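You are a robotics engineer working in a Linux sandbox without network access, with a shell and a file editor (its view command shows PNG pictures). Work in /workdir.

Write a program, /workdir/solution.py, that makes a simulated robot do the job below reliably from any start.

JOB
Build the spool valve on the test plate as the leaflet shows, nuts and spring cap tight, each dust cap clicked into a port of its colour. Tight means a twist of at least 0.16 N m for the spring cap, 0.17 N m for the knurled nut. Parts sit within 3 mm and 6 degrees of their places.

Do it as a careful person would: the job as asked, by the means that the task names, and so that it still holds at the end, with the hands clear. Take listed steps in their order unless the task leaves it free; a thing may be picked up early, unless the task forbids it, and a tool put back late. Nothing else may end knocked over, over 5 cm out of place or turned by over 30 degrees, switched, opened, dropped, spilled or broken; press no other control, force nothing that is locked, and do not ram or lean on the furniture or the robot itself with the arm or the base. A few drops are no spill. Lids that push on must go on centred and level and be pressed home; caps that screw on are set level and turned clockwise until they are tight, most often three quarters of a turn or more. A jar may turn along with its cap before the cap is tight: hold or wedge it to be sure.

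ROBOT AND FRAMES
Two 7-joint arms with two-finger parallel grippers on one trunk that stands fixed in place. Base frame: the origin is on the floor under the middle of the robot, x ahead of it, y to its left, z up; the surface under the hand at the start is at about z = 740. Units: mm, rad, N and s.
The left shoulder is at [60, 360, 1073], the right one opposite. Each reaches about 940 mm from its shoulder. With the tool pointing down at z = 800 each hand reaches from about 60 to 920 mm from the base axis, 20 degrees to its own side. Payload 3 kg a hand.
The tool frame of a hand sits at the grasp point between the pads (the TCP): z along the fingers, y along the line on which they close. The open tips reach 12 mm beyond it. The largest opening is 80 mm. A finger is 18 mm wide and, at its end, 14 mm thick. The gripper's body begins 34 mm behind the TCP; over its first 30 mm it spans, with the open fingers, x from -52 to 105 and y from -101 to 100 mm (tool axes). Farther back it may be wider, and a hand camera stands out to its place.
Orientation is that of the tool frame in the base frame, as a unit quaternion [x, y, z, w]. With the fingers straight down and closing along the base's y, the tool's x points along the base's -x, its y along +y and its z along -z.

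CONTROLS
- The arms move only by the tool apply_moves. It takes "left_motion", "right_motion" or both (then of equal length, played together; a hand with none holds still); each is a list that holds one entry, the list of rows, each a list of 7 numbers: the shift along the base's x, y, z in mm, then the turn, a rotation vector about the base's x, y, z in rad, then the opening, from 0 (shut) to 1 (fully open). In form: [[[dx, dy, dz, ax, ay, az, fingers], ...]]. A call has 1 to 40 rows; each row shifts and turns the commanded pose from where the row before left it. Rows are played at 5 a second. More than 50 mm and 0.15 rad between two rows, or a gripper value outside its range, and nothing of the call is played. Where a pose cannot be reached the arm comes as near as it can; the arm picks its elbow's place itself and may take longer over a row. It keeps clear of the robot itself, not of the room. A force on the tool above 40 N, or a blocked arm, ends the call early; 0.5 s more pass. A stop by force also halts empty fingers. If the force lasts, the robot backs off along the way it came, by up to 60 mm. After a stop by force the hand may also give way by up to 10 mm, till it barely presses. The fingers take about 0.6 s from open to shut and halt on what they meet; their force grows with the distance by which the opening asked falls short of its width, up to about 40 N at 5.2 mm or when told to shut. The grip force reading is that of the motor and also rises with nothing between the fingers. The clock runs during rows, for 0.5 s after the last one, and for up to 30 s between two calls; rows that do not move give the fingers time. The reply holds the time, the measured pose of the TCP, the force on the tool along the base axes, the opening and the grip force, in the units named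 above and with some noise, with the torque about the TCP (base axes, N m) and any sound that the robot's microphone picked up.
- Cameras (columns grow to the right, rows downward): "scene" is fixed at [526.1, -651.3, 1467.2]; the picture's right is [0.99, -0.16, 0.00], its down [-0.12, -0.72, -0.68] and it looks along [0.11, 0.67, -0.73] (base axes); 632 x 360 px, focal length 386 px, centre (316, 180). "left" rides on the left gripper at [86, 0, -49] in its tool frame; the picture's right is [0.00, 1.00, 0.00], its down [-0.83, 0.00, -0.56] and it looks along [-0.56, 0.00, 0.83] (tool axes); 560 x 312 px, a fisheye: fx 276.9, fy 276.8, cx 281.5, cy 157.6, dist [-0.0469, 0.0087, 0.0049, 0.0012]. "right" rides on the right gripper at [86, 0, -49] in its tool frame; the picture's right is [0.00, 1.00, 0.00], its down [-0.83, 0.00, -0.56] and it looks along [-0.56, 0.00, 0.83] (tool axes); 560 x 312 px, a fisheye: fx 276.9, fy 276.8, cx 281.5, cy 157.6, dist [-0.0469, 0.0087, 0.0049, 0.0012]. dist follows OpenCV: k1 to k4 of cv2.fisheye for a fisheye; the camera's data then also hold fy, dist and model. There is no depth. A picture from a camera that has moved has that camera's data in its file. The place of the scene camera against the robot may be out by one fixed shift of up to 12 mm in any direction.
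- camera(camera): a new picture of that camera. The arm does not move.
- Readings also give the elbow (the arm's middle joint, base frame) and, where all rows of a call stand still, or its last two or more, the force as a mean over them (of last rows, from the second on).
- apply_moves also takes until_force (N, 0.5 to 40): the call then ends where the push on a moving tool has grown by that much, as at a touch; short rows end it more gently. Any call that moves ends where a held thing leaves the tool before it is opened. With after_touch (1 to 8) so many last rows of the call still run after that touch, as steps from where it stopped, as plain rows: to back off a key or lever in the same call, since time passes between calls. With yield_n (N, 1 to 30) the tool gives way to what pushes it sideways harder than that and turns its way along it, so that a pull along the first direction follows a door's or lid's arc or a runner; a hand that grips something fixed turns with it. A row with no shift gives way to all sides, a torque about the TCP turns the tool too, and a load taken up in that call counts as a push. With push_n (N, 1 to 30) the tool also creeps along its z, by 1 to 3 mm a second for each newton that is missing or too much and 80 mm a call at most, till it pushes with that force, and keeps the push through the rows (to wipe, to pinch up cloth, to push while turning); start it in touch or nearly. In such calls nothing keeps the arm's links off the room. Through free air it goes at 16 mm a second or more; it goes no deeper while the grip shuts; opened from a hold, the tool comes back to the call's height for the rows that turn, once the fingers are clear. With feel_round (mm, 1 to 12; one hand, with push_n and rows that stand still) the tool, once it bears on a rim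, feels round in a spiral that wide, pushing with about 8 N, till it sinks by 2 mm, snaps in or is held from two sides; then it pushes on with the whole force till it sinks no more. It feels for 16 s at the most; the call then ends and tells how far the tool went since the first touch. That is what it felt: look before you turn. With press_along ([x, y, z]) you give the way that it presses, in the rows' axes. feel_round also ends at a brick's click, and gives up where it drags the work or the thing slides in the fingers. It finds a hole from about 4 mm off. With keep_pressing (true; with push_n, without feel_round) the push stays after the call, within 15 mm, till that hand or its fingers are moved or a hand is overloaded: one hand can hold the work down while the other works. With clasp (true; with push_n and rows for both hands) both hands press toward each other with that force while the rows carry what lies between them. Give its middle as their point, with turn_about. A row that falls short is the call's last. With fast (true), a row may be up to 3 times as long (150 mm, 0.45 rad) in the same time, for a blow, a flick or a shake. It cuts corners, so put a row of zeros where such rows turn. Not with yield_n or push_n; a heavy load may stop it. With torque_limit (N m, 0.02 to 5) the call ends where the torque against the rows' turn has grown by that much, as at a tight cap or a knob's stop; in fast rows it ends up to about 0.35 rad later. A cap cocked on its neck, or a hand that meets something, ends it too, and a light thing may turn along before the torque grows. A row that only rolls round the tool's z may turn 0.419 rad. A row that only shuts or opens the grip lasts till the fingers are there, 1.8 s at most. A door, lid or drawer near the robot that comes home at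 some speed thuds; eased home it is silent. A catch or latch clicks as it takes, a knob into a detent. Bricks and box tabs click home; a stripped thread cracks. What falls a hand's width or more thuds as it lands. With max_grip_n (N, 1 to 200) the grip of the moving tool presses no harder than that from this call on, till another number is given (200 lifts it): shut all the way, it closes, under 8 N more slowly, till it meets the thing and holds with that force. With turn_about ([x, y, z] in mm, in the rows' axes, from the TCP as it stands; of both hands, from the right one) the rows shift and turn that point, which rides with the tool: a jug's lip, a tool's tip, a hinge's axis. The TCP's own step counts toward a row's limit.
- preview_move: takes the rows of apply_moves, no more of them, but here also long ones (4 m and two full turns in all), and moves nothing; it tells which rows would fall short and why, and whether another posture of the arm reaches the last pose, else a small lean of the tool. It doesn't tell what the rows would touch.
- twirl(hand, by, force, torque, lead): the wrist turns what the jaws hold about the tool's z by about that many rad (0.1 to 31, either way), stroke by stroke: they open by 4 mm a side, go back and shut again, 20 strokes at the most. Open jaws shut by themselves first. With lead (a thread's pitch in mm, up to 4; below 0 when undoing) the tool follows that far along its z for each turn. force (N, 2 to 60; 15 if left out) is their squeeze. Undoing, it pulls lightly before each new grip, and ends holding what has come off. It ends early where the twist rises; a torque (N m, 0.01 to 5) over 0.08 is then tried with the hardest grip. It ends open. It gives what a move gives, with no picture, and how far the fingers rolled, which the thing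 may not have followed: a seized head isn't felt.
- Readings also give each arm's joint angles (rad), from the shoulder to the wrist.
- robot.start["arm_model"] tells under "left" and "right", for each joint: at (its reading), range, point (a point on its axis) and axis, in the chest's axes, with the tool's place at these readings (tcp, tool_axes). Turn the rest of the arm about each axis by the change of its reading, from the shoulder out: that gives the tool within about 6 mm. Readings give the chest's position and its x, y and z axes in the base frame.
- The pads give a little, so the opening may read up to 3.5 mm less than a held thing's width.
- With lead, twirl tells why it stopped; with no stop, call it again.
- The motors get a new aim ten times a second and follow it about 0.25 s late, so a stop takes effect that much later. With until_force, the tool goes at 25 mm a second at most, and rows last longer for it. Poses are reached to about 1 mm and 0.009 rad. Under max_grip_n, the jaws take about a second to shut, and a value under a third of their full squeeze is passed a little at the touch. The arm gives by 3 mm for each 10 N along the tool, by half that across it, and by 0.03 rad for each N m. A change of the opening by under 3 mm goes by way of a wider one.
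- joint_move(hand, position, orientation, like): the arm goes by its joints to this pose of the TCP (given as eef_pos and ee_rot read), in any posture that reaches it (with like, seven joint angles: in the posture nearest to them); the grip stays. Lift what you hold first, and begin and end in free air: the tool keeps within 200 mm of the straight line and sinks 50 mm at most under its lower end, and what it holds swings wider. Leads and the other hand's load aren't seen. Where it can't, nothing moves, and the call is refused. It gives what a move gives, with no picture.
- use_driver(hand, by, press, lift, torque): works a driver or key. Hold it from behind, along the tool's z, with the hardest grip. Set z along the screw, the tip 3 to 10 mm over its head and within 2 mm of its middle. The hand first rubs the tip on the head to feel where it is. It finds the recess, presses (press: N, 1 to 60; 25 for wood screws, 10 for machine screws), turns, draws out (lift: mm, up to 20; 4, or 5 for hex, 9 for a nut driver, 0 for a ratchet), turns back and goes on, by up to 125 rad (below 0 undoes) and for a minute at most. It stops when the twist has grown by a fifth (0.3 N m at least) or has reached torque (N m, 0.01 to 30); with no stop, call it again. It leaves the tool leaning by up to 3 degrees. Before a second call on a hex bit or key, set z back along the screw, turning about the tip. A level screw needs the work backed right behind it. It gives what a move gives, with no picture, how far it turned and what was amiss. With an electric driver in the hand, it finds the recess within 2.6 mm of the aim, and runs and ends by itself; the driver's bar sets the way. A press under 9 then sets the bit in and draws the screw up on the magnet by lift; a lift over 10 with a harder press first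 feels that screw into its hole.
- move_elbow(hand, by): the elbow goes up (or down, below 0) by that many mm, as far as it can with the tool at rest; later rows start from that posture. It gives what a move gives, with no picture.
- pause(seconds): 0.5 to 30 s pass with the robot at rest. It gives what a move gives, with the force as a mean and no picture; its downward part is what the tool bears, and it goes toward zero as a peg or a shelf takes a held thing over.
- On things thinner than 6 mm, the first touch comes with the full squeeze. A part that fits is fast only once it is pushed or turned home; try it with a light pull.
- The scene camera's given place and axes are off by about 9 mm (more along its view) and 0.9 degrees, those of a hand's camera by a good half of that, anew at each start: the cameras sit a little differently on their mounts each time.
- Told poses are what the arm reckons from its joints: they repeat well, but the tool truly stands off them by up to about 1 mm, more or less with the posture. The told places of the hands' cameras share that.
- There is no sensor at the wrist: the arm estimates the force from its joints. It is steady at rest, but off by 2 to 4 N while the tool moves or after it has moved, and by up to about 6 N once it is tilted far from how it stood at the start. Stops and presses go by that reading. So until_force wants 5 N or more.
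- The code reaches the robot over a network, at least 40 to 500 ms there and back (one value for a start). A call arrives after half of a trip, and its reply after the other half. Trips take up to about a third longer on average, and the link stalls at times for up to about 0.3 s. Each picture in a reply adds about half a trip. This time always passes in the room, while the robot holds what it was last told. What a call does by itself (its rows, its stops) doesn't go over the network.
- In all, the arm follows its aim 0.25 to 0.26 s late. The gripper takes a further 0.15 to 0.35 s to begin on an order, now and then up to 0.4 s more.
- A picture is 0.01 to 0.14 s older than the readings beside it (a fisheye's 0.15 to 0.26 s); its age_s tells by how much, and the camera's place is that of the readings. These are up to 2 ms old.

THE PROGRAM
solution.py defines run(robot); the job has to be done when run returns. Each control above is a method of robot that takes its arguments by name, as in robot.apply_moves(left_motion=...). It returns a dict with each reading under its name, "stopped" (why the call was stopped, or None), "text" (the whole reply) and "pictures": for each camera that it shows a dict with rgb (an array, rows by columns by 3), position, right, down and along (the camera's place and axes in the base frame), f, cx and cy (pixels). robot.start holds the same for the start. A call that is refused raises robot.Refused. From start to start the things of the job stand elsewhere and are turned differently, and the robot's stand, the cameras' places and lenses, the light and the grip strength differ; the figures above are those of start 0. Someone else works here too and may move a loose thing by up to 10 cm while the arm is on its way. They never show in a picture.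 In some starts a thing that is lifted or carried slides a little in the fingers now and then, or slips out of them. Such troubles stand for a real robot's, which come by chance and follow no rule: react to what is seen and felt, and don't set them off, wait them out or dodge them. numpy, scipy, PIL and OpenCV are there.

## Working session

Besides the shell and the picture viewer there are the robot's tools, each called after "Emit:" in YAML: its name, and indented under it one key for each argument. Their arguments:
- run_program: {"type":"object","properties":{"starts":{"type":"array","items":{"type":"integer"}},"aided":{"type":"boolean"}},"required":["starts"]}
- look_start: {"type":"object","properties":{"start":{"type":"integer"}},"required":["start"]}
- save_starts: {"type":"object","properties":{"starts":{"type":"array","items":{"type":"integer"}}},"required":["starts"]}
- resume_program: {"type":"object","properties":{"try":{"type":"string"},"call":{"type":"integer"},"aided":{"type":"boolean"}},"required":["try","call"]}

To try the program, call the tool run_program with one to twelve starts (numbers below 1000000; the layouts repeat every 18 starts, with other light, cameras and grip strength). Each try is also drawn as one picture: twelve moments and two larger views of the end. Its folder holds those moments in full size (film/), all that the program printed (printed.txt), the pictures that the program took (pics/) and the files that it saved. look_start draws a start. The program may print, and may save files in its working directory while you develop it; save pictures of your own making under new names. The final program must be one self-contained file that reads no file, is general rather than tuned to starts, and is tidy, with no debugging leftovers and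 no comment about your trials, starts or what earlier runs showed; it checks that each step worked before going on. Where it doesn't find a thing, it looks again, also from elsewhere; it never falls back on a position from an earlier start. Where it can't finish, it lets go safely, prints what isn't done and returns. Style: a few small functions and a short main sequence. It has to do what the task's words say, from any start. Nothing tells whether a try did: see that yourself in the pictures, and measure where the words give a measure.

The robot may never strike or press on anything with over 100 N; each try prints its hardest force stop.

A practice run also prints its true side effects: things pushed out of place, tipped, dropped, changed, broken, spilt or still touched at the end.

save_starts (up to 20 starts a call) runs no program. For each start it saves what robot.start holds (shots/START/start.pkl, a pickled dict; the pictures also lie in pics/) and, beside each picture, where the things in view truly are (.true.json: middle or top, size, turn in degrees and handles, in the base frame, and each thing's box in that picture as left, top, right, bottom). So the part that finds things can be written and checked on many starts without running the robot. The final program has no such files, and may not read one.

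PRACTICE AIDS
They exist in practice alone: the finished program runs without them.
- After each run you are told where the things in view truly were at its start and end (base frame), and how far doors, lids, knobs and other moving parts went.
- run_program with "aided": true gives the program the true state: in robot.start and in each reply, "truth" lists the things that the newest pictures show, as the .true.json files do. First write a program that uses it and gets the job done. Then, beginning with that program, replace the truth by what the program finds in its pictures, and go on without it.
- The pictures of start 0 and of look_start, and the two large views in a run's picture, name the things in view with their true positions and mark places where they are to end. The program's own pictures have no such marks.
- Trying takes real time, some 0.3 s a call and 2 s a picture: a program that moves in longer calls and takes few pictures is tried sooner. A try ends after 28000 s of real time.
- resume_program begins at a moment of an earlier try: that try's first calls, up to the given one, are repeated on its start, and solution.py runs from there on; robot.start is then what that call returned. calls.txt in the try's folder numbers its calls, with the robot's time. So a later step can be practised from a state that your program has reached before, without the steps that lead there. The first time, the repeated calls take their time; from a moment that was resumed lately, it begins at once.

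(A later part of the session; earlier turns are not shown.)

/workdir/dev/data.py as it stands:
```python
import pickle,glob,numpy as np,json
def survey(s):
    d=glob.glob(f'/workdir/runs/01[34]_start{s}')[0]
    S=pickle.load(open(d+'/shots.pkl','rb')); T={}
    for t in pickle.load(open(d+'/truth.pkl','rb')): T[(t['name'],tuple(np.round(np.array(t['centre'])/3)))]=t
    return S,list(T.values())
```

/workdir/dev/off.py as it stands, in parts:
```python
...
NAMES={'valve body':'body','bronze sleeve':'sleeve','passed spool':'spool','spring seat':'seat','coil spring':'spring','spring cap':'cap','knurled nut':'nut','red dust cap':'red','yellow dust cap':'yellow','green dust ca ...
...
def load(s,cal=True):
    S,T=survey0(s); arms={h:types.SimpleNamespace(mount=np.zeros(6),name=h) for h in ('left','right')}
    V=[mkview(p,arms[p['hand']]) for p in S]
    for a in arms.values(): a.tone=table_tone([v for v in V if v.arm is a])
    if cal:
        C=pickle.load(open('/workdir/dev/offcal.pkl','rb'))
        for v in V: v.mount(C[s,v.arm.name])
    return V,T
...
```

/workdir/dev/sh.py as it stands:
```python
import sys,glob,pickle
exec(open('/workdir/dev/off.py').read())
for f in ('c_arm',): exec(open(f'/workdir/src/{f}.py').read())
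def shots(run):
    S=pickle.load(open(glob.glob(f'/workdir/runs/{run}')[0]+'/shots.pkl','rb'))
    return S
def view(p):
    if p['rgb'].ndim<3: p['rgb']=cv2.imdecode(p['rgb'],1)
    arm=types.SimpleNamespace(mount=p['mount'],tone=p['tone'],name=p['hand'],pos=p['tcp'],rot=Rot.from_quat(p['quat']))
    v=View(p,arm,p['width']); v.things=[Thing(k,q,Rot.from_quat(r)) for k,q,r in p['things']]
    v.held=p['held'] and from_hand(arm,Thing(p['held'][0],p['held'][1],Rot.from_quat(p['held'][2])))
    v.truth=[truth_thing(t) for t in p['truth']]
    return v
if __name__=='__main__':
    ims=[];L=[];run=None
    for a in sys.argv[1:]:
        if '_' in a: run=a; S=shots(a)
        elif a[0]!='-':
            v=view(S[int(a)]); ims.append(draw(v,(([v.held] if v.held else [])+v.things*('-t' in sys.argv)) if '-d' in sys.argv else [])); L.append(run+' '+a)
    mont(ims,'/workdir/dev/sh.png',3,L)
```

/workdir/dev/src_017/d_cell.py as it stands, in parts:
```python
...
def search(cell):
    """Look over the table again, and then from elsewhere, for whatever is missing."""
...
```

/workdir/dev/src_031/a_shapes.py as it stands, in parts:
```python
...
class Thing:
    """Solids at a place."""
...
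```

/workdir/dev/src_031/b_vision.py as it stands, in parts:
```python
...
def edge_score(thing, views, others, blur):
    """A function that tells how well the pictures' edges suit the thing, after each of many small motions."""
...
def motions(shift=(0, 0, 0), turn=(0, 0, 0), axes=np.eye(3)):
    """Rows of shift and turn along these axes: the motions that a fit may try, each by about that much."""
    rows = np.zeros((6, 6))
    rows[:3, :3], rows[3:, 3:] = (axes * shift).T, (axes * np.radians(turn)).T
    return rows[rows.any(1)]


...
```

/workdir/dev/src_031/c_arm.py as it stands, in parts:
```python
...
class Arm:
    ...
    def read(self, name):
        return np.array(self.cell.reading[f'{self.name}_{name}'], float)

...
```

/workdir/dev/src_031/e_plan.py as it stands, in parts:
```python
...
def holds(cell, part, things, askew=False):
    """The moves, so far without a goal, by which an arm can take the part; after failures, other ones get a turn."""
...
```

View /workdir/dev/m.png

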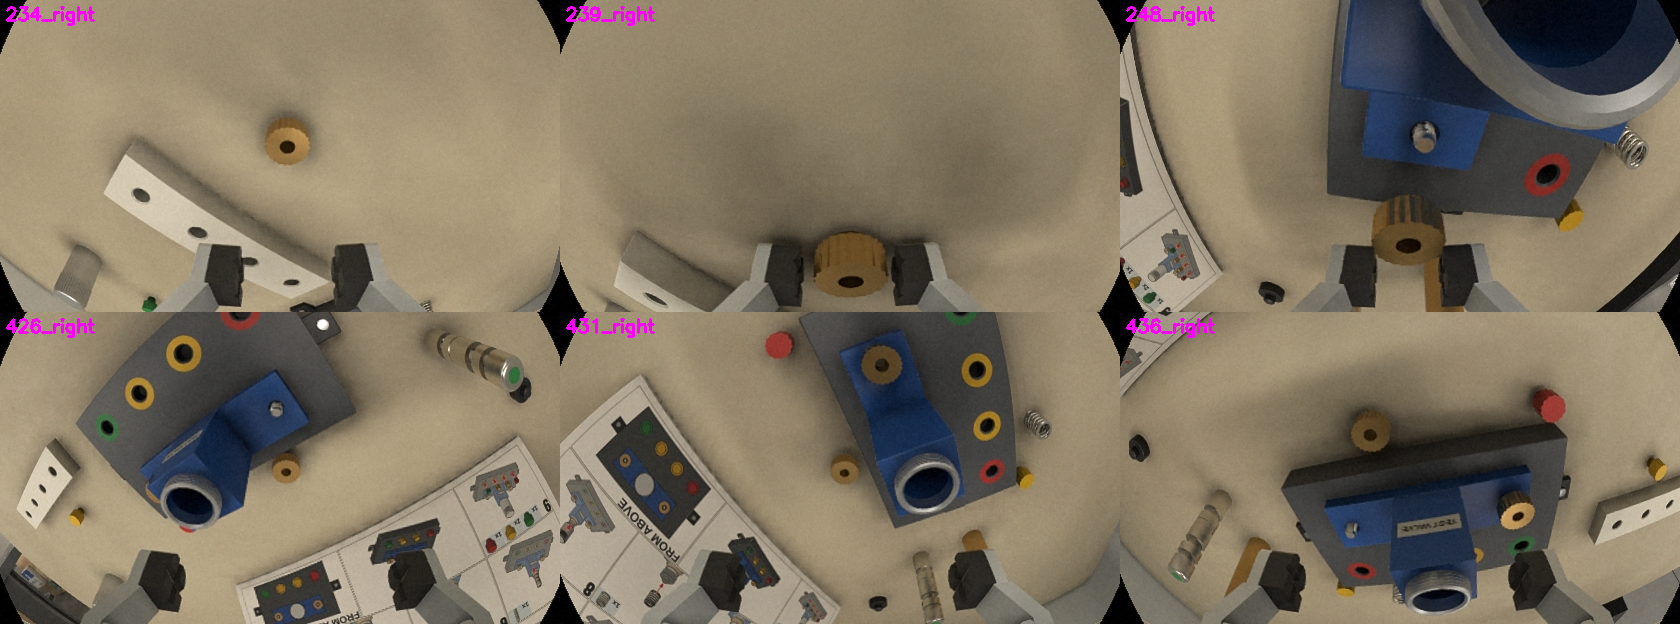

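```bash
cd /workdir && cat dev/off.py | head -60; cat > dev/h1.py <<'EOF'
import sys,re,os; args=sys.argv[1:]; sys.argv=['x']
exec(open('/workdir/dev/sh.py').read().split("if __name__")[0])
out=[]
for d in sorted(glob.glob('/workdir/runs/0[23]*_start*')):
    if not os.path.exists(d+'/shots.pkl') or os.path.basename(d)[:3] not in ('021','022','023','024','030','032'): continue
    S=pickle.load(open(d+'/shots.pkl','rb'))
    for l in open(d+'/log.txt'):
        m=re.search(r'\[(\d+)\] hold (\w+)',l)
        if m and S[int(m[1])]['held']:
            p=S[int(m[1])]; p['src']=os.path.basename(d)+' '+m[1]; out.append(p)
pickle.dump(out,open('/workdir/dev/holds.pkl','wb')); print(len(out))
EOF
python3 dev/h1.py; ls -la dev/holds.pkl
```

```text
import sys,time; sys.path.insert(0,'/workdir/dev')
exec(open('/workdir/src/a_shapes.py').read()); exec(open('/workdir/src/b_vision.py').read())
def trace(*a): pass
def detail(*a): trace(*a)
from data import *; from data import survey as survey0; from mont import mont
import types,os
np.set_printoptions(precision=2, suppress=True, linewidth=170)
NAMES={'valve body':'body','bronze sleeve':'sleeve','passed spool':'spool','spring seat':'seat','coil spring':'spring','spring cap':'cap','knurled nut':'nut','red dust cap':'red','yellow dust cap':'yellow','green dust cap':'green','plug holder':'holder','leaflet':'leaflet'}
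PL={s:np.array([round(x[6]/50)*50+.5,round((x[7]+30)/50)*50-30,765.]) for (s,h),x in pickle.load(open('/workdir/dev/cal18.pkl','rb')).items()}
def mkview(p,arm):
    arm.pos=np.array(p['tcp']); arm.rot=Rot.from_quat(p['quat']); return View(p,arm,p['width'])
def table_tone(views):
    G=np.stack(np.meshgrid(np.arange(380,800,10.),np.arange(-450,420,10.),[740.]),-1).reshape(1,-1,3)
    return np.median(np.vstack([sample(v.tones,v.project(G))[v.within(v.project(G))] for v in views]),0)
def load(s,cal=True):
    S,T=survey0(s); arms={h:types.SimpleNamespace(mount=np.zeros(6),name=h) for h in ('left','right')}
    V=[mkview(p,arms[p['hand']]) for p in S]
    for a in arms.values(): a.tone=table_tone([v for v in V if v.arm is a])
    if cal:
        C=pickle.load(open('/workdir/dev/offcal.pkl','rb'))
        for v in V: v.mount(C[s,v.arm.name])
    return V,T
def truth_thing(t):
    k=NAMES[t['name']]; c=np.array(t['centre'])
    if k=='leaflet': return Thing(k,c+turned(t['yaw']+90).apply([-96.5,0,-132]),turned(t['yaw']+90,36))
    return Thing(k,c-UP*t['size'][2]/2,turned(t['yaw']+90))
def draw(v,things):
    im=v.picture['rgb'].copy()
    for t in things:
        for p in v.project(t.outline(v.eye)[0]):
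            if v.within(p): im[int(round(p[1])),int(round(p[0]))]=(255,0,255)
    return im[::-1,::-1]
467
-rw-r--r-- 1 agent agent 111089149 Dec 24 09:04 dev/holds.pkl
```

```bash
cd /workdir && cat > dev/h2.py <<'EOF'
import sys,re,os; args=sys.argv[1:]; sys.argv=['x']
exec(open('/workdir/dev/sh.py').read().split("if __name__")[0])
H=pickle.load(open('/workdir/dev/holds.pkl','rb'))
def narrow(part,view,axes,things):
    shifts = np.array([axes[:, 1] * y / 2 - UP * drop / 2 for y in range(-3, 4) for drop in range(25)])
    slide = shifts[np.argmax(edge_score(part, [view], things, 1)(shifts) + 0.015 * shifts[:, 2])] * UP
    part = Thing(part.kind, part.pos + slide * (slide[2] < -1.2), part.rot)
    return fit(part, [view], motions([0, 0.5, 0], [0, 0, 0.3 * (part.kind == 'body')], axes), things)
def wide(part,view,axes,things,tcp):
    ahead=np.cross(axes[:,1],UP)
    grid=np.array(list(itertools.product(range(-14,15),range(-22,3),range(-12,13,3) if part.height>60 else [0])))
    turns=Rot.from_rotvec(np.outer(np.radians(grid[:,2]),axes[:,1]))
    shifts=grid[:,:2]@[ahead,UP]+turns.apply(part.middle-tcp)-(part.middle-tcp)
    k=np.argmax(edge_score(part,[view],things,1.2)(shifts,turns.as_matrix())-0.002*np.abs(grid).sum(1))
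    part=Thing(part.kind,part.middle+shifts[k]+turns[k].apply(part.pos-part.middle),turns[k]*part.rot)
    return fit(part,[view],motions([0.7,0.5,0.7],[0,1,0],axes),things)
if __name__=='__main__':
  for p in H[int(args[0])::2]:
    v=view(p); part=v.held; axes=v.arm.rot.as_matrix()
    T=[t for t in p['truth'] if NAMES[t['name']]==part.kind]
    if not T: continue
    t=min(T,key=lambda t:np.linalg.norm(t['centre']-part.middle)); c=np.array(t['centre'])
    t0=time.time(); a,ea=narrow(part,v,axes,v.things); b,eb=wide(part,v,axes,v.things,v.arm.pos); dt=time.time()-t0
    B=np.c_[np.cross(axes[:,1],UP),axes[:,1],UP]
    print(p['src'],part.kind,'true',(c-part.middle)@B,t['tilt'],'narrow',(a.middle-part.middle)@B,round(ea,2),'wide',(b.middle-part.middle)@B,np.degrees((b.rot*part.rot.inv()).magnitude()).round(1),round(eb,2),'gain',round(eb-ea,3),round(dt,1),flush=True)
    p['rgb']=None
EOF
(OMP_NUM_THREADS=1 python3 dev/h2.py 0 > dev/h2a.txt & OMP_NUM_THREADS=1 python3 dev/h2.py 1 > dev/h2b.txt; wait); cat dev/h2a.txt dev/h2b.txt | awk '{print $(NF-1), $0}' | sort -g -r | head -40 | cut -c1-190; cat dev/h2a.txt dev/h2b.txt | wc -l
```

```text
0.591 022_start13 110 nut true [ 1.25  0.27 -0.37] 0 narrow [ 0.    0.01 -4.  ] 0.0 wide [ 2.01  0.32 -0.01] 0.4 0.59 gain 0.591 0.1
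0.345 024_start107 50 nut true [ 2.3  -0.34  0.58] 0 narrow [ 0.   -0.49  0.  ] 0.31 wide [ 2.26  0.05 -0.06] 0.3 0.66 gain 0.345 0.1
0.329 024_start103 52 nut true [-10.05   0.16  -9.33] 1 narrow [ 0.    0.52 -3.99] 0.22 wide [-9.8   0.38 -8.08] 0.4 0.55 gain 0.329 0.1
0.301 023_start34 26 nut true [ 0.3   0.18 -0.02] 0 narrow [ 0.   -0.19 -0.  ] 0.38 wide [ 2.13 -0.61 -0.25] 0.3 0.68 gain 0.301 0.1
0.28 024_start102 33 nut true [ 0.47 -0.6  -0.24] 0 narrow [ 0.   -0.18  0.  ] 0.4 wide [ 0.62 -0.25  0.65] 0.1 0.68 gain 0.28 0.1
0.261 024_start107 43 nut true [-0.85 -0.29  0.67] 1 narrow [-0.    0.21  0.  ] 0.43 wide [-1.67  0.48 -0.15] 0.2 0.69 gain 0.261 0.1
0.257 021_start15 195 yellow true [-1.31  0.5  -1.48] 0 narrow [ 0.    1.05 -0.  ] 0.42 wide [ 4.3   0.92 -1.76] 0.5 0.67 gain 0.257 0.1
0.241 023_start25 33 nut true [ 0.59 -0.33 -0.98] 0 narrow [ 0.    0.06 -0.  ] 0.43 wide [-0.01  0.18 -1.09] 0.2 0.67 gain 0.241 0.1
0.235 032_start202 26 nut true [ 0.18 -0.38 -0.9 ] 0 narrow [-0.   -0.06 -0.  ] 0.47 wide [ 1.16 -0.25 -0.01] 0.1 0.71 gain 0.235 0.1
0.227 032_start202 67 cap true [-6.14  0.12 -9.16] 1 narrow [0.   0.95 0.  ] 0.21 wide [ -6.9   -0.92 -10.02] 0.1 0.44 gain 0.227 0.1
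0.21 030_start122 31 nut true [-0.67  0.5  -1.01] 1 narrow [-0.   -0.32 -0.  ] 0.44 wide [-0.24 -0.18 -0.82] 0.4 0.65 gain 0.21 0.1
0.208 032_start200 57 spool true [-16.23   0.84  -6.36] 11 narrow [-0.   0.4 -0. ] 0.23 wide [-16.64   1.17  -6.18] 11.6 0.44 gain 0.208 0.3
0.204 023_start21 48 nut true [ 1.21 -0.01 -0.05] 1 narrow [ 0.   -0.24 -0.  ] 0.47 wide [ 2.91 -0.18 -1.05] 0.3 0.68 gain 0.204 0.1
0.195 030_start117 33 nut true [-0.55 -0.08 -1.14] 0 narrow [-0.   -0.25 -0.  ] 0.47 wide [-0.16 -0.32 -0.81] 0.2 0.66 gain 0.195 0.1
0.192 023_start26 69 spool true [-12.63  -4.15  -6.88] 6 narrow [0.   0.06 0.  ] 0.19 wide [-13.32  -0.99  -8.05] 6.4 0.38 gain 0.192 0.2
0.19 030_start115 26 body true [0.58 0.1  0.98] 0 narrow [ 0.   -0.63  0.  ] 0.35 wide [ 1.99 -0.83  0.24] 0.2 0.54 gain 0.19 0.3
0.188 021_start13 31 yellow true [-0.52 -0.25  0.  ] 89 narrow [ 0.    0.72 -0.  ] 0.34 wide [ 2.98  0.45 -0.12] 1.2 0.53 gain 0.188 0.1
0.186 030_start116 37 nut true [ 0.87 -0.12 -1.15] 0 narrow [-0.   -1.15 -0.  ] 0.44 wide [ 1.54 -1.03 -0.18] 0.2 0.63 gain 0.186 0.1
0.185 023_start35 141 yellow true [0.6  0.88 0.15] 1 narrow [-0.    0.65  0.  ] 0.39 wide [1.04 0.63 0.51] 0.7 0.58 gain 0.185 0.1
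0.184 030_start117 25 body true [ 0.6  -0.26  0.18] 0 narrow [ 0.   -0.23 -0.  ] 0.36 wide [ 2.17 -0.43  0.26] 0.1 0.54 gain 0.184 0.3
0.175 023_start34 22 body true [0.99 0.29 0.26] 0 narrow [0.   0.15 0.  ] 0.35 wide [ 3.    0.03 -0.02] 0.1 0.52 gain 0.175 0.4
0.17 023_start33 28 nut true [ 1.08  0.18 -0.04] 0 narrow [ 0.   -0.37  0.  ] 0.51 wide [ 1.41 -0.32 -0.13] 0.3 0.68 gain 0.17 0.1
0.166 024_start109 36 nut true [-0.31  0.17 -0.23] 0 narrow [-0.    0.04  0.  ] 0.46 wide [ 1.17 -0.08  0.03] 0.1 0.63 gain 0.166 0.1
0.163 022_start6 93 spool true [ 1.08 -0.17 -0.21] 0 narrow [ 0.   -0.02  0.  ] 0.37 wide [ 1.24 -0.19  0.13] 0.4 0.53 gain 0.163 0.2
0.162 022_start13 122 seat true [ 0.44 -0.27  0.51] 0 narrow [ 0.   1.9 -0. ] 0.47 wide [-1.09  1.86  0.85] 0.4 0.63 gain 0.162 0.1
0.161 024_start104 52 nut true [ 1.06 -0.34  0.51] 0 narrow [-0.    0.04  0.  ] 0.51 wide [1.07 0.01 0.07] 0.2 0.67 gain 0.161 0.1
0.155 030_start105 45 nut true [ 0.28  0.64 -0.31] 0 narrow [ 0.    0.31 -0.  ] 0.55 wide [ 1.39  0.34 -0.24] 0.1 0.71 gain 0.155 0.1
0.152 021_start10 22 body true [0.6  0.1  0.35] 1 narrow [ 0.   -0.86  0.  ] 0.36 wide [ 1.84 -0.87  0.11] 0.2 0.51 gain 0.152 0.4
0.151 030_start105 49 nut true [ 1.52 -0.44 -0.06] 1 narrow [ 0.   -0.04  0.  ] 0.51 wide [ 0.22 -0.08 -0.89] 0.0 0.66 gain 0.151 0.1
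0.148 030_start117 104 yellow true [-0.25  0.21 -0.69] 0 narrow [-0.    0.07  0.  ] 0.51 wide [ 1.21  0.36 -0.18] 0.3 0.66 gain 0.148 0.1
0.146 030_start116 61 red true [-0.43 -0.45  0.03] 1 narrow [0.   0.69 0.01] 0.42 wide [2.16 0.92 0.2 ] 0.5 0.57 gain 0.146 0.1
0.142 024_start108 78 yellow true [-0.52 -0.05 -0.33] 0 narrow [-0.   -0.21  0.  ] 0.44 wide [-0.15 -0.59 -0.98] 0.4 0.58 gain 0.142 0.1
0.141 022_start12 58 nut true [-0.45  0.02 -0.01] 0 narrow [-0.  0.  0.] 0.52 wide [-1.11 -0.07 -0.14] 0.1 0.66 gain 0.141 0.1
0.137 024_start111 28 nut true [-0.49  0.05 -0.45] 0 narrow [-0.    0.56 -0.  ] 0.55 wide [-1.    0.59 -0.13] 0.0 0.69 gain 0.137 0.1
0.137 022_start13 190 yellow true [ 0.82 -0.32 -0.34] 1 narrow [-0.    1.49 -0.01] 0.48 wide [0.16 1.48 0.7 ] 0.6 0.62 gain 0.137 0.1
0.137 022_start13 151 red true [ 0.62 -0.09 -0.21] 1 narrow [-0.    0.39  0.  ] 0.43 wide [ 3.32  0.41 -1.14] 0.7 0.57 gain 0.137 0.1
0.134 023_start26 97 seat true [-0.29 -0.64  0.35] 1 narrow [-0.   -1.25 -0.01] 0.5 wide [ 1.36 -0.99 -0.23] 0.7 0.63 gain 0.134 0.1
0.133 030_start105 83 seat true [-0.22 -0.38  1.4 ] 1 narrow [ 0.   -0.95  0.  ] 0.54 wide [ 3.97 -0.99  0.02] 0.1 0.67 gain 0.133 0.1
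0.133 022_start2 58 nut true [0.3 0.  0. ] 1 narrow [ 0.   -0.15  0.  ] 0.57 wide [ 1.08 -0.15  0.02] 0.1 0.71 gain 0.133 0.1
0.131 023_start19 26 nut true [ 0.03  0.11 -0.72] 1 narrow [ 0.   -0.43 -0.  ] 0.55 wide [ 1.21 -0.29 -0.12] 0.0 0.68 gain 0.131 0.1
467
```

```bash
cd /workdir && cat > dev/h3.py <<'EOF'
import re,numpy as np,collections
np.set_printoptions(precision=2,suppress=True,linewidth=200)
D=collections.defaultdict(list)
for l in open('/workdir/dev/h2a.txt').readlines()+open('/workdir/dev/h2b.txt').readlines():
    t,n,w=[np.array(x.split(),float) for x in re.findall(r'\[([^\]]*)\]',l)]; f=l.split(); k=f[2]; tilt=float(f[-5])
    if np.linalg.norm(t)>5 or abs(w[0])>3.2 or tilt>1.5 or abs(w[2])>4 : print(l.strip())
    if np.linalg.norm(t)<5: D[k].append(np.r_[n-t,w-t,w,tilt])
for k,a in D.items():
    a=np.array(a); print(k,len(a),'narrow err',a[:,:3].mean(0),a[:,:3].std(0),'wide err',a[:,3:6].mean(0),a[:,3:6].std(0),'max',np.abs(a[:,6:]).max(0))
EOF
python3 dev/h3.py
```

```text
021_start11 85 sleeve true [-0.44 -0.04 -0.44] 0 narrow [-0.    0.51  0.  ] 0.53 wide [ 3.75  0.33 -3.16] 3.5 0.64 gain 0.113 0.2
021_start14 42 sleeve true [-1.2  -0.06 -2.72] 90 narrow [-0.    0.12 -3.5 ] 0.47 wide [-0.45  0.31 -1.34] 2.8 0.55 gain 0.081 0.2
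021_start15 195 yellow true [-1.31  0.5  -1.48] 0 narrow [ 0.    1.05 -0.  ] 0.42 wide [ 4.3   0.92 -1.76] 0.5 0.67 gain 0.257 0.1
022_start13 114 sleeve true [ 0.37 -0.    0.02] 1 narrow [ 0.   -0.02  0.  ] 0.55 wide [ 2.59  0.25 -2.07] 3.1 0.62 gain 0.074 0.2
022_start2 83 sleeve true [0.82 0.04 0.56] 1 narrow [ 0.    0.36 -0.  ] 0.58 wide [-2.82  0.52 -0.91] 6.4 0.63 gain 0.047 0.2
022_start5 55 nut true [ 0.24 -0.53 -1.26] 0 narrow [0.   0.97 0.  ] 0.68 wide [ 5.9   0.3  -2.84] 0.5 0.73 gain 0.055 0.1
022_start6 102 seat true [2.12 0.96 0.44] 0 narrow [-0.    0.21 -0.  ] 0.49 wide [ 3.34  0.04 -1.36] 0.4 0.58 gain 0.087 0.1
023_start19 53 sleeve true [ 1.27  0.25 -0.69] 0 narrow [-0.    0.02  0.  ] 0.62 wide [ 1.88 -0.23 -2.95] 2.4 0.67 gain 0.056 0.1
023_start19 111 spring true [1.23 0.38 0.03] 0 narrow [0.   0.47 0.  ] 0.49 wide [  0.99   0.27 -14.19] 0.1 0.46 gain -0.024 0.1
023_start21 121 spring true [ 0.72  0.38 -0.41] 0 narrow [-0.   -1.25 -0.  ] 0.58 wide [ 6.34 -0.33 -7.11] 0.4 0.51 gain -0.067 0.1
023_start22 247 spring true [ 0.06  0.5  -1.21] 0 narrow [ 0.   -0.66  0.  ] 0.49 wide [ 11.16   0.   -12.33] 0.1 0.54 gain 0.054 0.1
023_start26 38 sleeve true [-0.11  0.27  1.28] 1 narrow [ 0.   0.4 -0. ] 0.59 wide [-1.57  0.27 -2.41] 8.5 0.63 gain 0.039 0.2
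023_start26 101 spring true [-2.66 -0.66 -0.09] 1 narrow [-0.    0.38  0.  ] 0.47 wide [ 6.34  0.14 -8.99] 0.6 0.53 gain 0.059 0.1
023_start29 67 seat true [-0.22  0.08  0.85] 0 narrow [-0.   -0.56  0.  ] 0.49 wide [ 4.   -0.36 -3.04] 0.4 0.55 gain 0.056 0.1
023_start35 51 sleeve true [-0.62 -0.53  0.7 ] 1 narrow [ 0.    0.47 -0.  ] 0.57 wide [ 3.42  0.38 -3.11] 3.5 0.62 gain 0.058 0.2
023_start35 121 seat true [-0.61 -0.01 -0.09] 0 narrow [ 0.   1.2 -0. ] 0.46 wide [ 5.38  1.02 -2.7 ] 0.0 0.56 gain 0.1 0.1
024_start100 34 sleeve true [ 1.81 -1.05  0.4 ] 0 narrow [0. 0. 0.] 0.59 wide [ 3.53  0.05 -4.09] 3.5 0.66 gain 0.073 0.2
024_start101 34 sleeve true [1.21 0.17 0.52] 0 narrow [-0.    0.24  0.  ] 0.61 wide [-1.6   0.29 -2.  ] 6.5 0.65 gain 0.049 0.2
024_start101 42 seat true [ 1.33 -0.58  0.66] 1 narrow [0.   0.77 0.  ] 0.51 wide [ 3.67  0.48 -1.78] 0.0 0.59 gain 0.077 0.1
024_start101 50 cap true [ 0.58  0.28 -0.23] 0 narrow [-0.    1.39  0.  ] 0.46 wide [-5.93  0.43  1.33] 2.9 0.33 gain -0.138 0.2
024_start103 76 sleeve true [ 0.23 -0.04 -0.63] 1 narrow [ 0.   0.5 -0. ] 0.57 wide [ 2.62  0.56 -1.47] 2.9 0.62 gain 0.045 0.2
024_start104 56 sleeve true [ 0.52 -0.11  0.49] 0 narrow [ 0.    0.04 -0.  ] 0.59 wide [-2.19  0.34 -1.8 ] 7.1 0.63 gain 0.043 0.2
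024_start106 34 sleeve true [ 1.8  -0.09  0.74] 0 narrow [-0.   -0.44 -0.  ] 0.6 wide [ 2.82 -0.26 -3.04] 3.2 0.66 gain 0.059 0.2
024_start107 54 sleeve true [-0.06 -0.14  0.43] 1 narrow [ 0.    0.11 -0.  ] 0.58 wide [ 2.61 -0.01 -2.67] 2.4 0.65 gain 0.074 0.2
024_start107 62 seat true [ 0.21 -0.5   1.07] 1 narrow [-0.    0.53 -0.  ] 0.5 wide [ 3.86  0.42 -2.1 ] 0.3 0.59 gain 0.087 0.1
024_start108 37 sleeve true [-1.16  0.9  -1.1 ] 0 narrow [-0.    0.72  0.  ] 0.59 wide [ 3.54  0.41 -3.9 ] 3.1 0.64 gain 0.054 0.2
024_start108 45 seat true [-1.03  0.51 -0.91] 0 narrow [-0.    0.72 -0.  ] 0.54 wide [ 5.11  0.52 -1.89] 0.3 0.59 gain 0.051 0.1
024_start109 100 sleeve true [-1.63 -1.31  1.39] 1 narrow [0.   0.76 0.  ] 0.57 wide [ 1.78  0.83 -3.47] 2.8 0.62 gain 0.056 0.2
024_start109 124 yellow true [-0.9  -0.8   0.79] 1 narrow [ 0.    1.22 -0.  ] 0.52 wide [ 4.98  1.03 -1.74] 0.6 0.61 gain 0.099 0.1
024_start110 53 sleeve true [ 1.62 -0.2  -0.67] 1 narrow [-0.   -0.31 -0.  ] 0.57 wide [-2.56 -0.43 -1.37] 6.8 0.63 gain 0.053 0.2
024_start111 53 sleeve true [-1.4   0.26  0.66] 1 narrow [-0.    1.35  0.  ] 0.6 wide [ 4.97  0.79 -4.1 ] 6.2 0.58 gain -0.023 0.2
030_start105 53 sleeve true [1.34 0.1  0.81] 1 narrow [ 0.   -0.66 -0.  ] 0.55 wide [ 3.04 -0.6  -3.12] 2.4 0.63 gain 0.079 0.2
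030_start115 38 sleeve true [ 1.46 -0.54  1.21] 0 narrow [-0. -0.  0.] 0.57 wide [ 1.73 -0.11 -2.73] 2.5 0.62 gain 0.05 0.2
030_start115 46 seat true [0.17 0.27 0.98] 0 narrow [-0.    0.26  0.  ] 0.54 wide [ 3.78  0.11 -2.99] 0.5 0.59 gain 0.046 0.1
030_start116 41 sleeve true [-0.54 -2.2   0.41] 0 narrow [0.   0.05 0.  ] 0.59 wide [-1.36  0.22 -2.18] 6.5 0.65 gain 0.058 0.2
030_start117 37 sleeve true [-0.38 -0.05  0.16] 0 narrow [-0.   -0.41  0.  ] 0.61 wide [-2.79 -0.37 -1.09] 6.0 0.65 gain 0.04 0.2
030_start117 67 seat true [-0.16 -0.28 -0.36] 0 narrow [-0.   -0.77  0.  ] 0.54 wide [ 3.56 -0.55 -1.97] 0.3 0.6 gain 0.06 0.1
030_start122 39 sleeve true [ 0.23 -0.06 -1.04] 0 narrow [ 0.    0.26 -0.  ] 0.56 wide [-1.07 -0.   -2.14] 6.0 0.63 gain 0.063 0.2
032_start200 53 sleeve true [-0.17 -1.39  0.59] 1 narrow [-0.    0.27  0.  ] 0.56 wide [ 1.69  0.56 -1.98] 2.8 0.63 gain 0.075 0.2
021_start12 22 sleeve true [ 0.72  0.15 -0.25] 1 narrow [ 0.   -0.37 -0.  ] 0.6 wide [ 4.24 -0.28 -0.92] 6.4 0.65 gain 0.056 0.2
021_start13 28 cap true [1.32 0.19 0.25] 1 narrow [ 0.    0.49 -0.  ] 0.31 wide [0.15 0.4  1.13] 2.3 0.43 gain 0.12 0.2
021_start14 48 sleeve true [0.24 0.22 0.46] 180 narrow [ 0.   1.2 -0. ] 0.64 wide [ 5.2   0.98 -1.76] 0.4 0.6 gain -0.047 0.1
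021_start15 71 sleeve true [ 0.22 -0.29  0.68] 1 narrow [-0.    0.37 -0.  ] 0.57 wide [ 3.2   0.45 -3.18] 2.2 0.64 gain 0.069 0.2
021_start15 138 cap true [ 0.25 -0.38 -0.35] 1 narrow [-0.    0.41  0.  ] 0.51 wide [ 0.82  0.45 -0.43] 3.0 0.58 gain 0.065 0.1
021_start2 22 sleeve true [0.59 0.13 0.14] 1 narrow [ 0.   -0.06 -0.  ] 0.56 wide [ 4.46 -0.08 -4.41] 2.7 0.63 gain 0.069 0.2
021_start2 95 sleeve true [ 1.42 -0.3  -0.65] 0 narrow [-0.   -0.16  0.  ] 0.58 wide [ 3.1   0.18 -4.33] 2.4 0.65 gain 0.067 0.2
021_start5 25 sleeve true [-0.12  0.38  0.89] 1 narrow [0.   0.11 0.  ] 0.57 wide [ 3.61  0.01 -3.27] 3.1 0.63 gain 0.054 0.2
022_start12 62 sleeve true [1.13 0.64 1.12] 0 narrow [-0.   -0.16  0.  ] 0.58 wide [-2.38 -0.15 -1.3 ] 6.6 0.64 gain 0.06 0.2
022_start13 143 spring true [-1.03  0.48  0.04] 1 narrow [-0.    1.06  0.01] 0.47 wide [  8.81   0.6  -10.95] 0.5 0.51 gain 0.04 0.1
022_start13 151 red true [ 0.62 -0.09 -0.21] 1 narrow [-0.    0.39  0.  ] 0.43 wide [ 3.32  0.41 -1.14] 0.7 0.57 gain 0.137 0.1
022_start2 79 nut true [ 1.    0.01 -0.48] 0 narrow [-0.    0.94  0.  ] 0.64 wide [ 3.93  0.62 -2.84] 0.7 0.69 gain 0.053 0.1
022_start5 76 nut true [-4.24  0.   -9.5 ] 0 narrow [-0.  0.  0.] 0.0 wide [ 0. -0. -0.] 0.0 0.0 gain 0.0 0.0
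022_start5 90 sleeve true [ 0.37  0.43 -0.48] 1 narrow [ 0.   -0.64 -0.  ] 0.6 wide [ 2.82 -0.6  -2.88] 2.5 0.65 gain 0.058 0.2
022_start6 130 red true [ 0.13  0.91 -0.78] 0 narrow [-0.  -0.7 -0. ] 0.62 wide [ 4.95 -0.63 -0.87] 0.3 0.67 gain 0.058 0.1
022_start9 117 sleeve true [ 1.77  0.64 -0.31] 1 narrow [-0.    0.47 -0.  ] 0.58 wide [ 2.66  0.83 -3.32] 3.0 0.63 gain 0.051 0.2
022_start9 175 red true [-0.18 -0.03  0.05] 1 narrow [-0.    1.23 -0.  ] 0.52 wide [ 4.18  0.88 -2.03] 0.6 0.55 gain 0.032 0.1
022_start9 187 yellow true [ 1.78  0.14 -1.07] 1 narrow [-0.    0.47 -0.  ] 0.61 wide [ 3.89  0.78 -0.95] 0.8 0.65 gain 0.038 0.1
023_start18 76 sleeve true [ 0.5   0.69 -0.09] 1 narrow [-0.   -0.06 -0.  ] 0.59 wide [-0.57 -0.49 -2.87] 6.1 0.66 gain 0.064 0.2
023_start18 84 seat true [-0.63  0.64 -0.84] 1 narrow [-0.   -0.71 -0.  ] 0.52 wide [ 7.85 -0.11 -2.92] 0.3 0.59 gain 0.066 0.1
023_start21 60 sleeve true [1.36 0.42 0.08] 1 narrow [-0.   -0.42  0.  ] 0.56 wide [ 2.98 -0.58 -2.93] 2.5 0.64 gain 0.08 0.2
023_start25 58 sleeve true [-0.39 -0.15  1.25] 1 narrow [ 0.    0.45 -0.  ] 0.57 wide [-4.16  0.82 -0.18] 6.5 0.61 gain 0.034 0.2
023_start25 197 yellow true [ 0.54 -1.45 -1.21] 0 narrow [-0.    0.44  0.  ] 0.64 wide [ 3.65  0.14 -0.88] 0.8 0.66 gain 0.021 0.1
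023_start26 69 spool true [-12.63  -4.15  -6.88] 6 narrow [0.   0.06 0.  ] 0.19 wide [-13.32  -0.99  -8.05] 6.4 0.38 gain 0.192 0.2
023_start26 113 yellow true [ 0.22  0.1  -0.24] 1 narrow [0.   0.26 0.  ] 0.63 wide [ 5.75  0.14 -1.  ] 0.7 0.67 gain 0.047 0.1
023_start29 54 sleeve true [-0.38  0.11  0.02] 1 narrow [-0.   -0.38  0.  ] 0.58 wide [ 1.92 -0.32 -1.19] 2.4 0.63 gain 0.046 0.1
023_start34 38 sleeve true [-0.46  0.09  0.14] 1 narrow [-0.    0.07 -0.  ] 0.6 wide [-2.29  0.06 -1.34] 6.7 0.65 gain 0.052 0.2
023_start34 126 seat true [1.78 0.2  0.59] 0 narrow [-0.   -0.95  0.  ] 0.47 wide [ 3.88 -0.56 -1.95] 0.5 0.58 gain 0.103 0.1
023_start35 125 spring true [  1.15   0.66 -11.01] 0 narrow [ -0.     0.03 -11.5 ] 0.51 wide [ -0.77   0.28 -10.43] 0.7 0.52 gain 0.012 0.1
024_start100 54 red true [ 0.26 -0.68  0.61] 0 narrow [-0.    0.81 -0.  ] 0.55 wide [ 3.9   0.68 -2.93] 0.4 0.57 gain 0.022 0.1
024_start101 46 spring true [1.15 0.81 0.92] 0 narrow [-0.    0.78 -0.  ] 0.53 wide [ 4.03  0.17 -1.96] 0.2 0.54 gain 0.017 0.1
024_start103 52 nut true [-10.05   0.16  -9.33] 1 narrow [ 0.    0.52 -3.99] 0.22 wide [-9.8   0.38 -8.08] 0.4 0.55 gain 0.329 0.1
024_start107 66 spring true [-0.18 -0.02  0.31] 1 narrow [-0.    1.23  0.  ] 0.52 wide [ 7.99  0.78 -4.37] 0.3 0.55 gain 0.033 0.1
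024_start108 41 spool true [-1.02  0.48 -7.69] 0 narrow [-0.    0.15 -7.  ] 0.48 wide [-0.87  0.22 -6.43] 0.1 0.48 gain 0.007 0.3
024_start108 66 spring true [ 0.13 -0.59  0.22] 1 narrow [ 0.   -0.78 -0.  ] 0.52 wide [ 9.61 -0.12 -8.47] 0.8 0.54 gain 0.025 0.1
024_start109 28 body true [-1.22 -0.55  1.08] 0 narrow [-0.    1.05  0.  ] 0.49 wide [ 0.64  0.8  -2.37] 2.5 0.49 gain -0.004 0.4
024_start109 112 spring true [-2.   -0.58  1.4 ] 0 narrow [0.   1.26 0.  ] 0.45 wide [10.9   0.18 -7.26] 0.1 0.45 gain -0.001 0.1
024_start110 49 nut true [ 1.32  0.61 -4.04] 0 narrow [ 0.    0.72 -2.99] 0.64 wide [ 2.68  0.65 -4.73] 0.2 0.66 gain 0.019 0.1
024_start111 65 spring true [-2.42  0.73  0.88] 0 narrow [-0.   1.4  0. ] 0.51 wide [-13.84   1.15 -22.5 ] 0.4 0.34 gain -0.173 0.1
030_start105 83 seat true [-0.22 -0.38  1.4 ] 1 narrow [ 0.   -0.95  0.  ] 0.54 wide [ 3.97 -0.99  0.02] 0.1 0.67 gain 0.133 0.1
030_start112 34 sleeve true [-0.55  0.18 -0.09] 0 narrow [-0.    0.51 -0.  ] 0.61 wide [-1.56  0.56 -1.92] 6.5 0.67 gain 0.056 0.2
030_start113 63 sleeve true [-0.78 -0.14  0.62] 1 narrow [ 0.    0.09 -0.  ] 0.55 wide [-1.37  0.38 -1.99] 5.9 0.64 gain 0.085 0.2
030_start114 58 sleeve true [ 0.34 -1.34  0.3 ] 1 narrow [-0.    0.66 -0.  ] 0.55 wide [ 2.68  0.48 -3.27] 2.8 0.62 gain 0.069 0.2
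030_start116 53 spring true [-3.34 -0.32 -0.67] 0 narrow [ 0.   -0.01 -0.  ] 0.41 wide [ 3.33  0.48 -3.4 ] 0.7 0.47 gain 0.058 0.1
030_start116 96 yellow true [ 0.1  -1.35 -1.06] 1 narrow [0.   0.89 0.01] 0.65 wide [ 4.72  0.65 -0.7 ] 0.7 0.69 gain 0.049 0.1
032_start200 57 spool true [-16.23   0.84  -6.36] 11 narrow [-0.   0.4 -0. ] 0.23 wide [-16.64   1.17  -6.18] 11.6 0.44 gain 0.208 0.3
032_start200 93 seat true [-0.36  0.02  0.04] 1 narrow [-0.   -0.17  0.  ] 0.49 wide [ 3.34 -0.4  -1.95] 0.4 0.56 gain 0.071 0.1
032_start202 51 sleeve true [-1.13  0.57  0.58] 1 narrow [ 0.    0.69 -0.  ] 0.59 wide [ 2.42  0.41 -2.81] 2.2 0.64 gain 0.059 0.2
032_start202 67 cap true [-6.14  0.12 -9.16] 1 narrow [0.   0.95 0.  ] 0.21 wide [ -6.9   -0.92 -10.02] 0.1 0.44 gain 0.227 0.1
body 47 narrow err [ 0.28  0.12 -0.17] [0.87 0.68 0.67] wide err [ 0.64  0.09 -0.08] [0.93 0.69 0.81] max [3.   1.33 2.37 2.5 ]
nut 84 narrow err [-0.19  0.09  0.31] [0.87 0.68 0.77] wide err [ 0.53  0.08 -0.03] [1.13 0.66 0.78] max [5.9  1.5  4.73 0.7 ]
sleeve 45 narrow err [-0.23  0.21 -0.24] [0.92 0.78 0.62] wide err [ 0.92  0.21 -2.43] [2.58 0.81 1.44] max [5.2  0.98 4.41 8.5 ]
seat 38 narrow err [-0.25  0.28 -0.16] [0.96 0.88 0.62] wide err [ 2.21  0.28 -1.3 ] [1.99 0.83 1.1 ] max [7.85 1.86 3.04 1.  ]
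cap 37 narrow err [-0.58  0.31 -0.34] [0.65 0.78 0.51] wide err [-0.68  0.26  0.14] [1.26 0.77 0.94] max [5.93 1.29 2.14 3.  ]
yellow 70 narrow err [0.16 0.39 0.16] [0.76 0.77 0.66] wide err [ 1.35  0.39 -0.26] [1.42 0.74 0.72] max [5.75 1.57 1.78 1.2 ]
spool 39 narrow err [-0.1   0.39 -0.37] [0.98 0.89 0.54] wide err [-0.09  0.39 -0.39] [0.99 0.87 0.53] max [1.24 0.83 2.91 0.8 ]
spring 37 narrow err [ 0.4   0.17 -0.03] [1.19 0.78 0.55] wide err [ 1.99  0.14 -2.79] [4.57 0.59 5.31] max [13.84  1.15 22.5   1.1 ]
green 30 narrow err [0.22 0.22 0.03] [0.72 0.71 0.48] wide err [ 0.6   0.21 -0.16] [0.94 0.67 0.62] max [2.01 1.58 1.05 0.9 ]
red 33 narrow err [0.27 0.34 0.09] [0.67 0.76 0.59] wide err [ 1.78  0.3  -0.66] [1.46 0.71 1.1 ] max [4.95 1.05 2.93 0.9 ]
```

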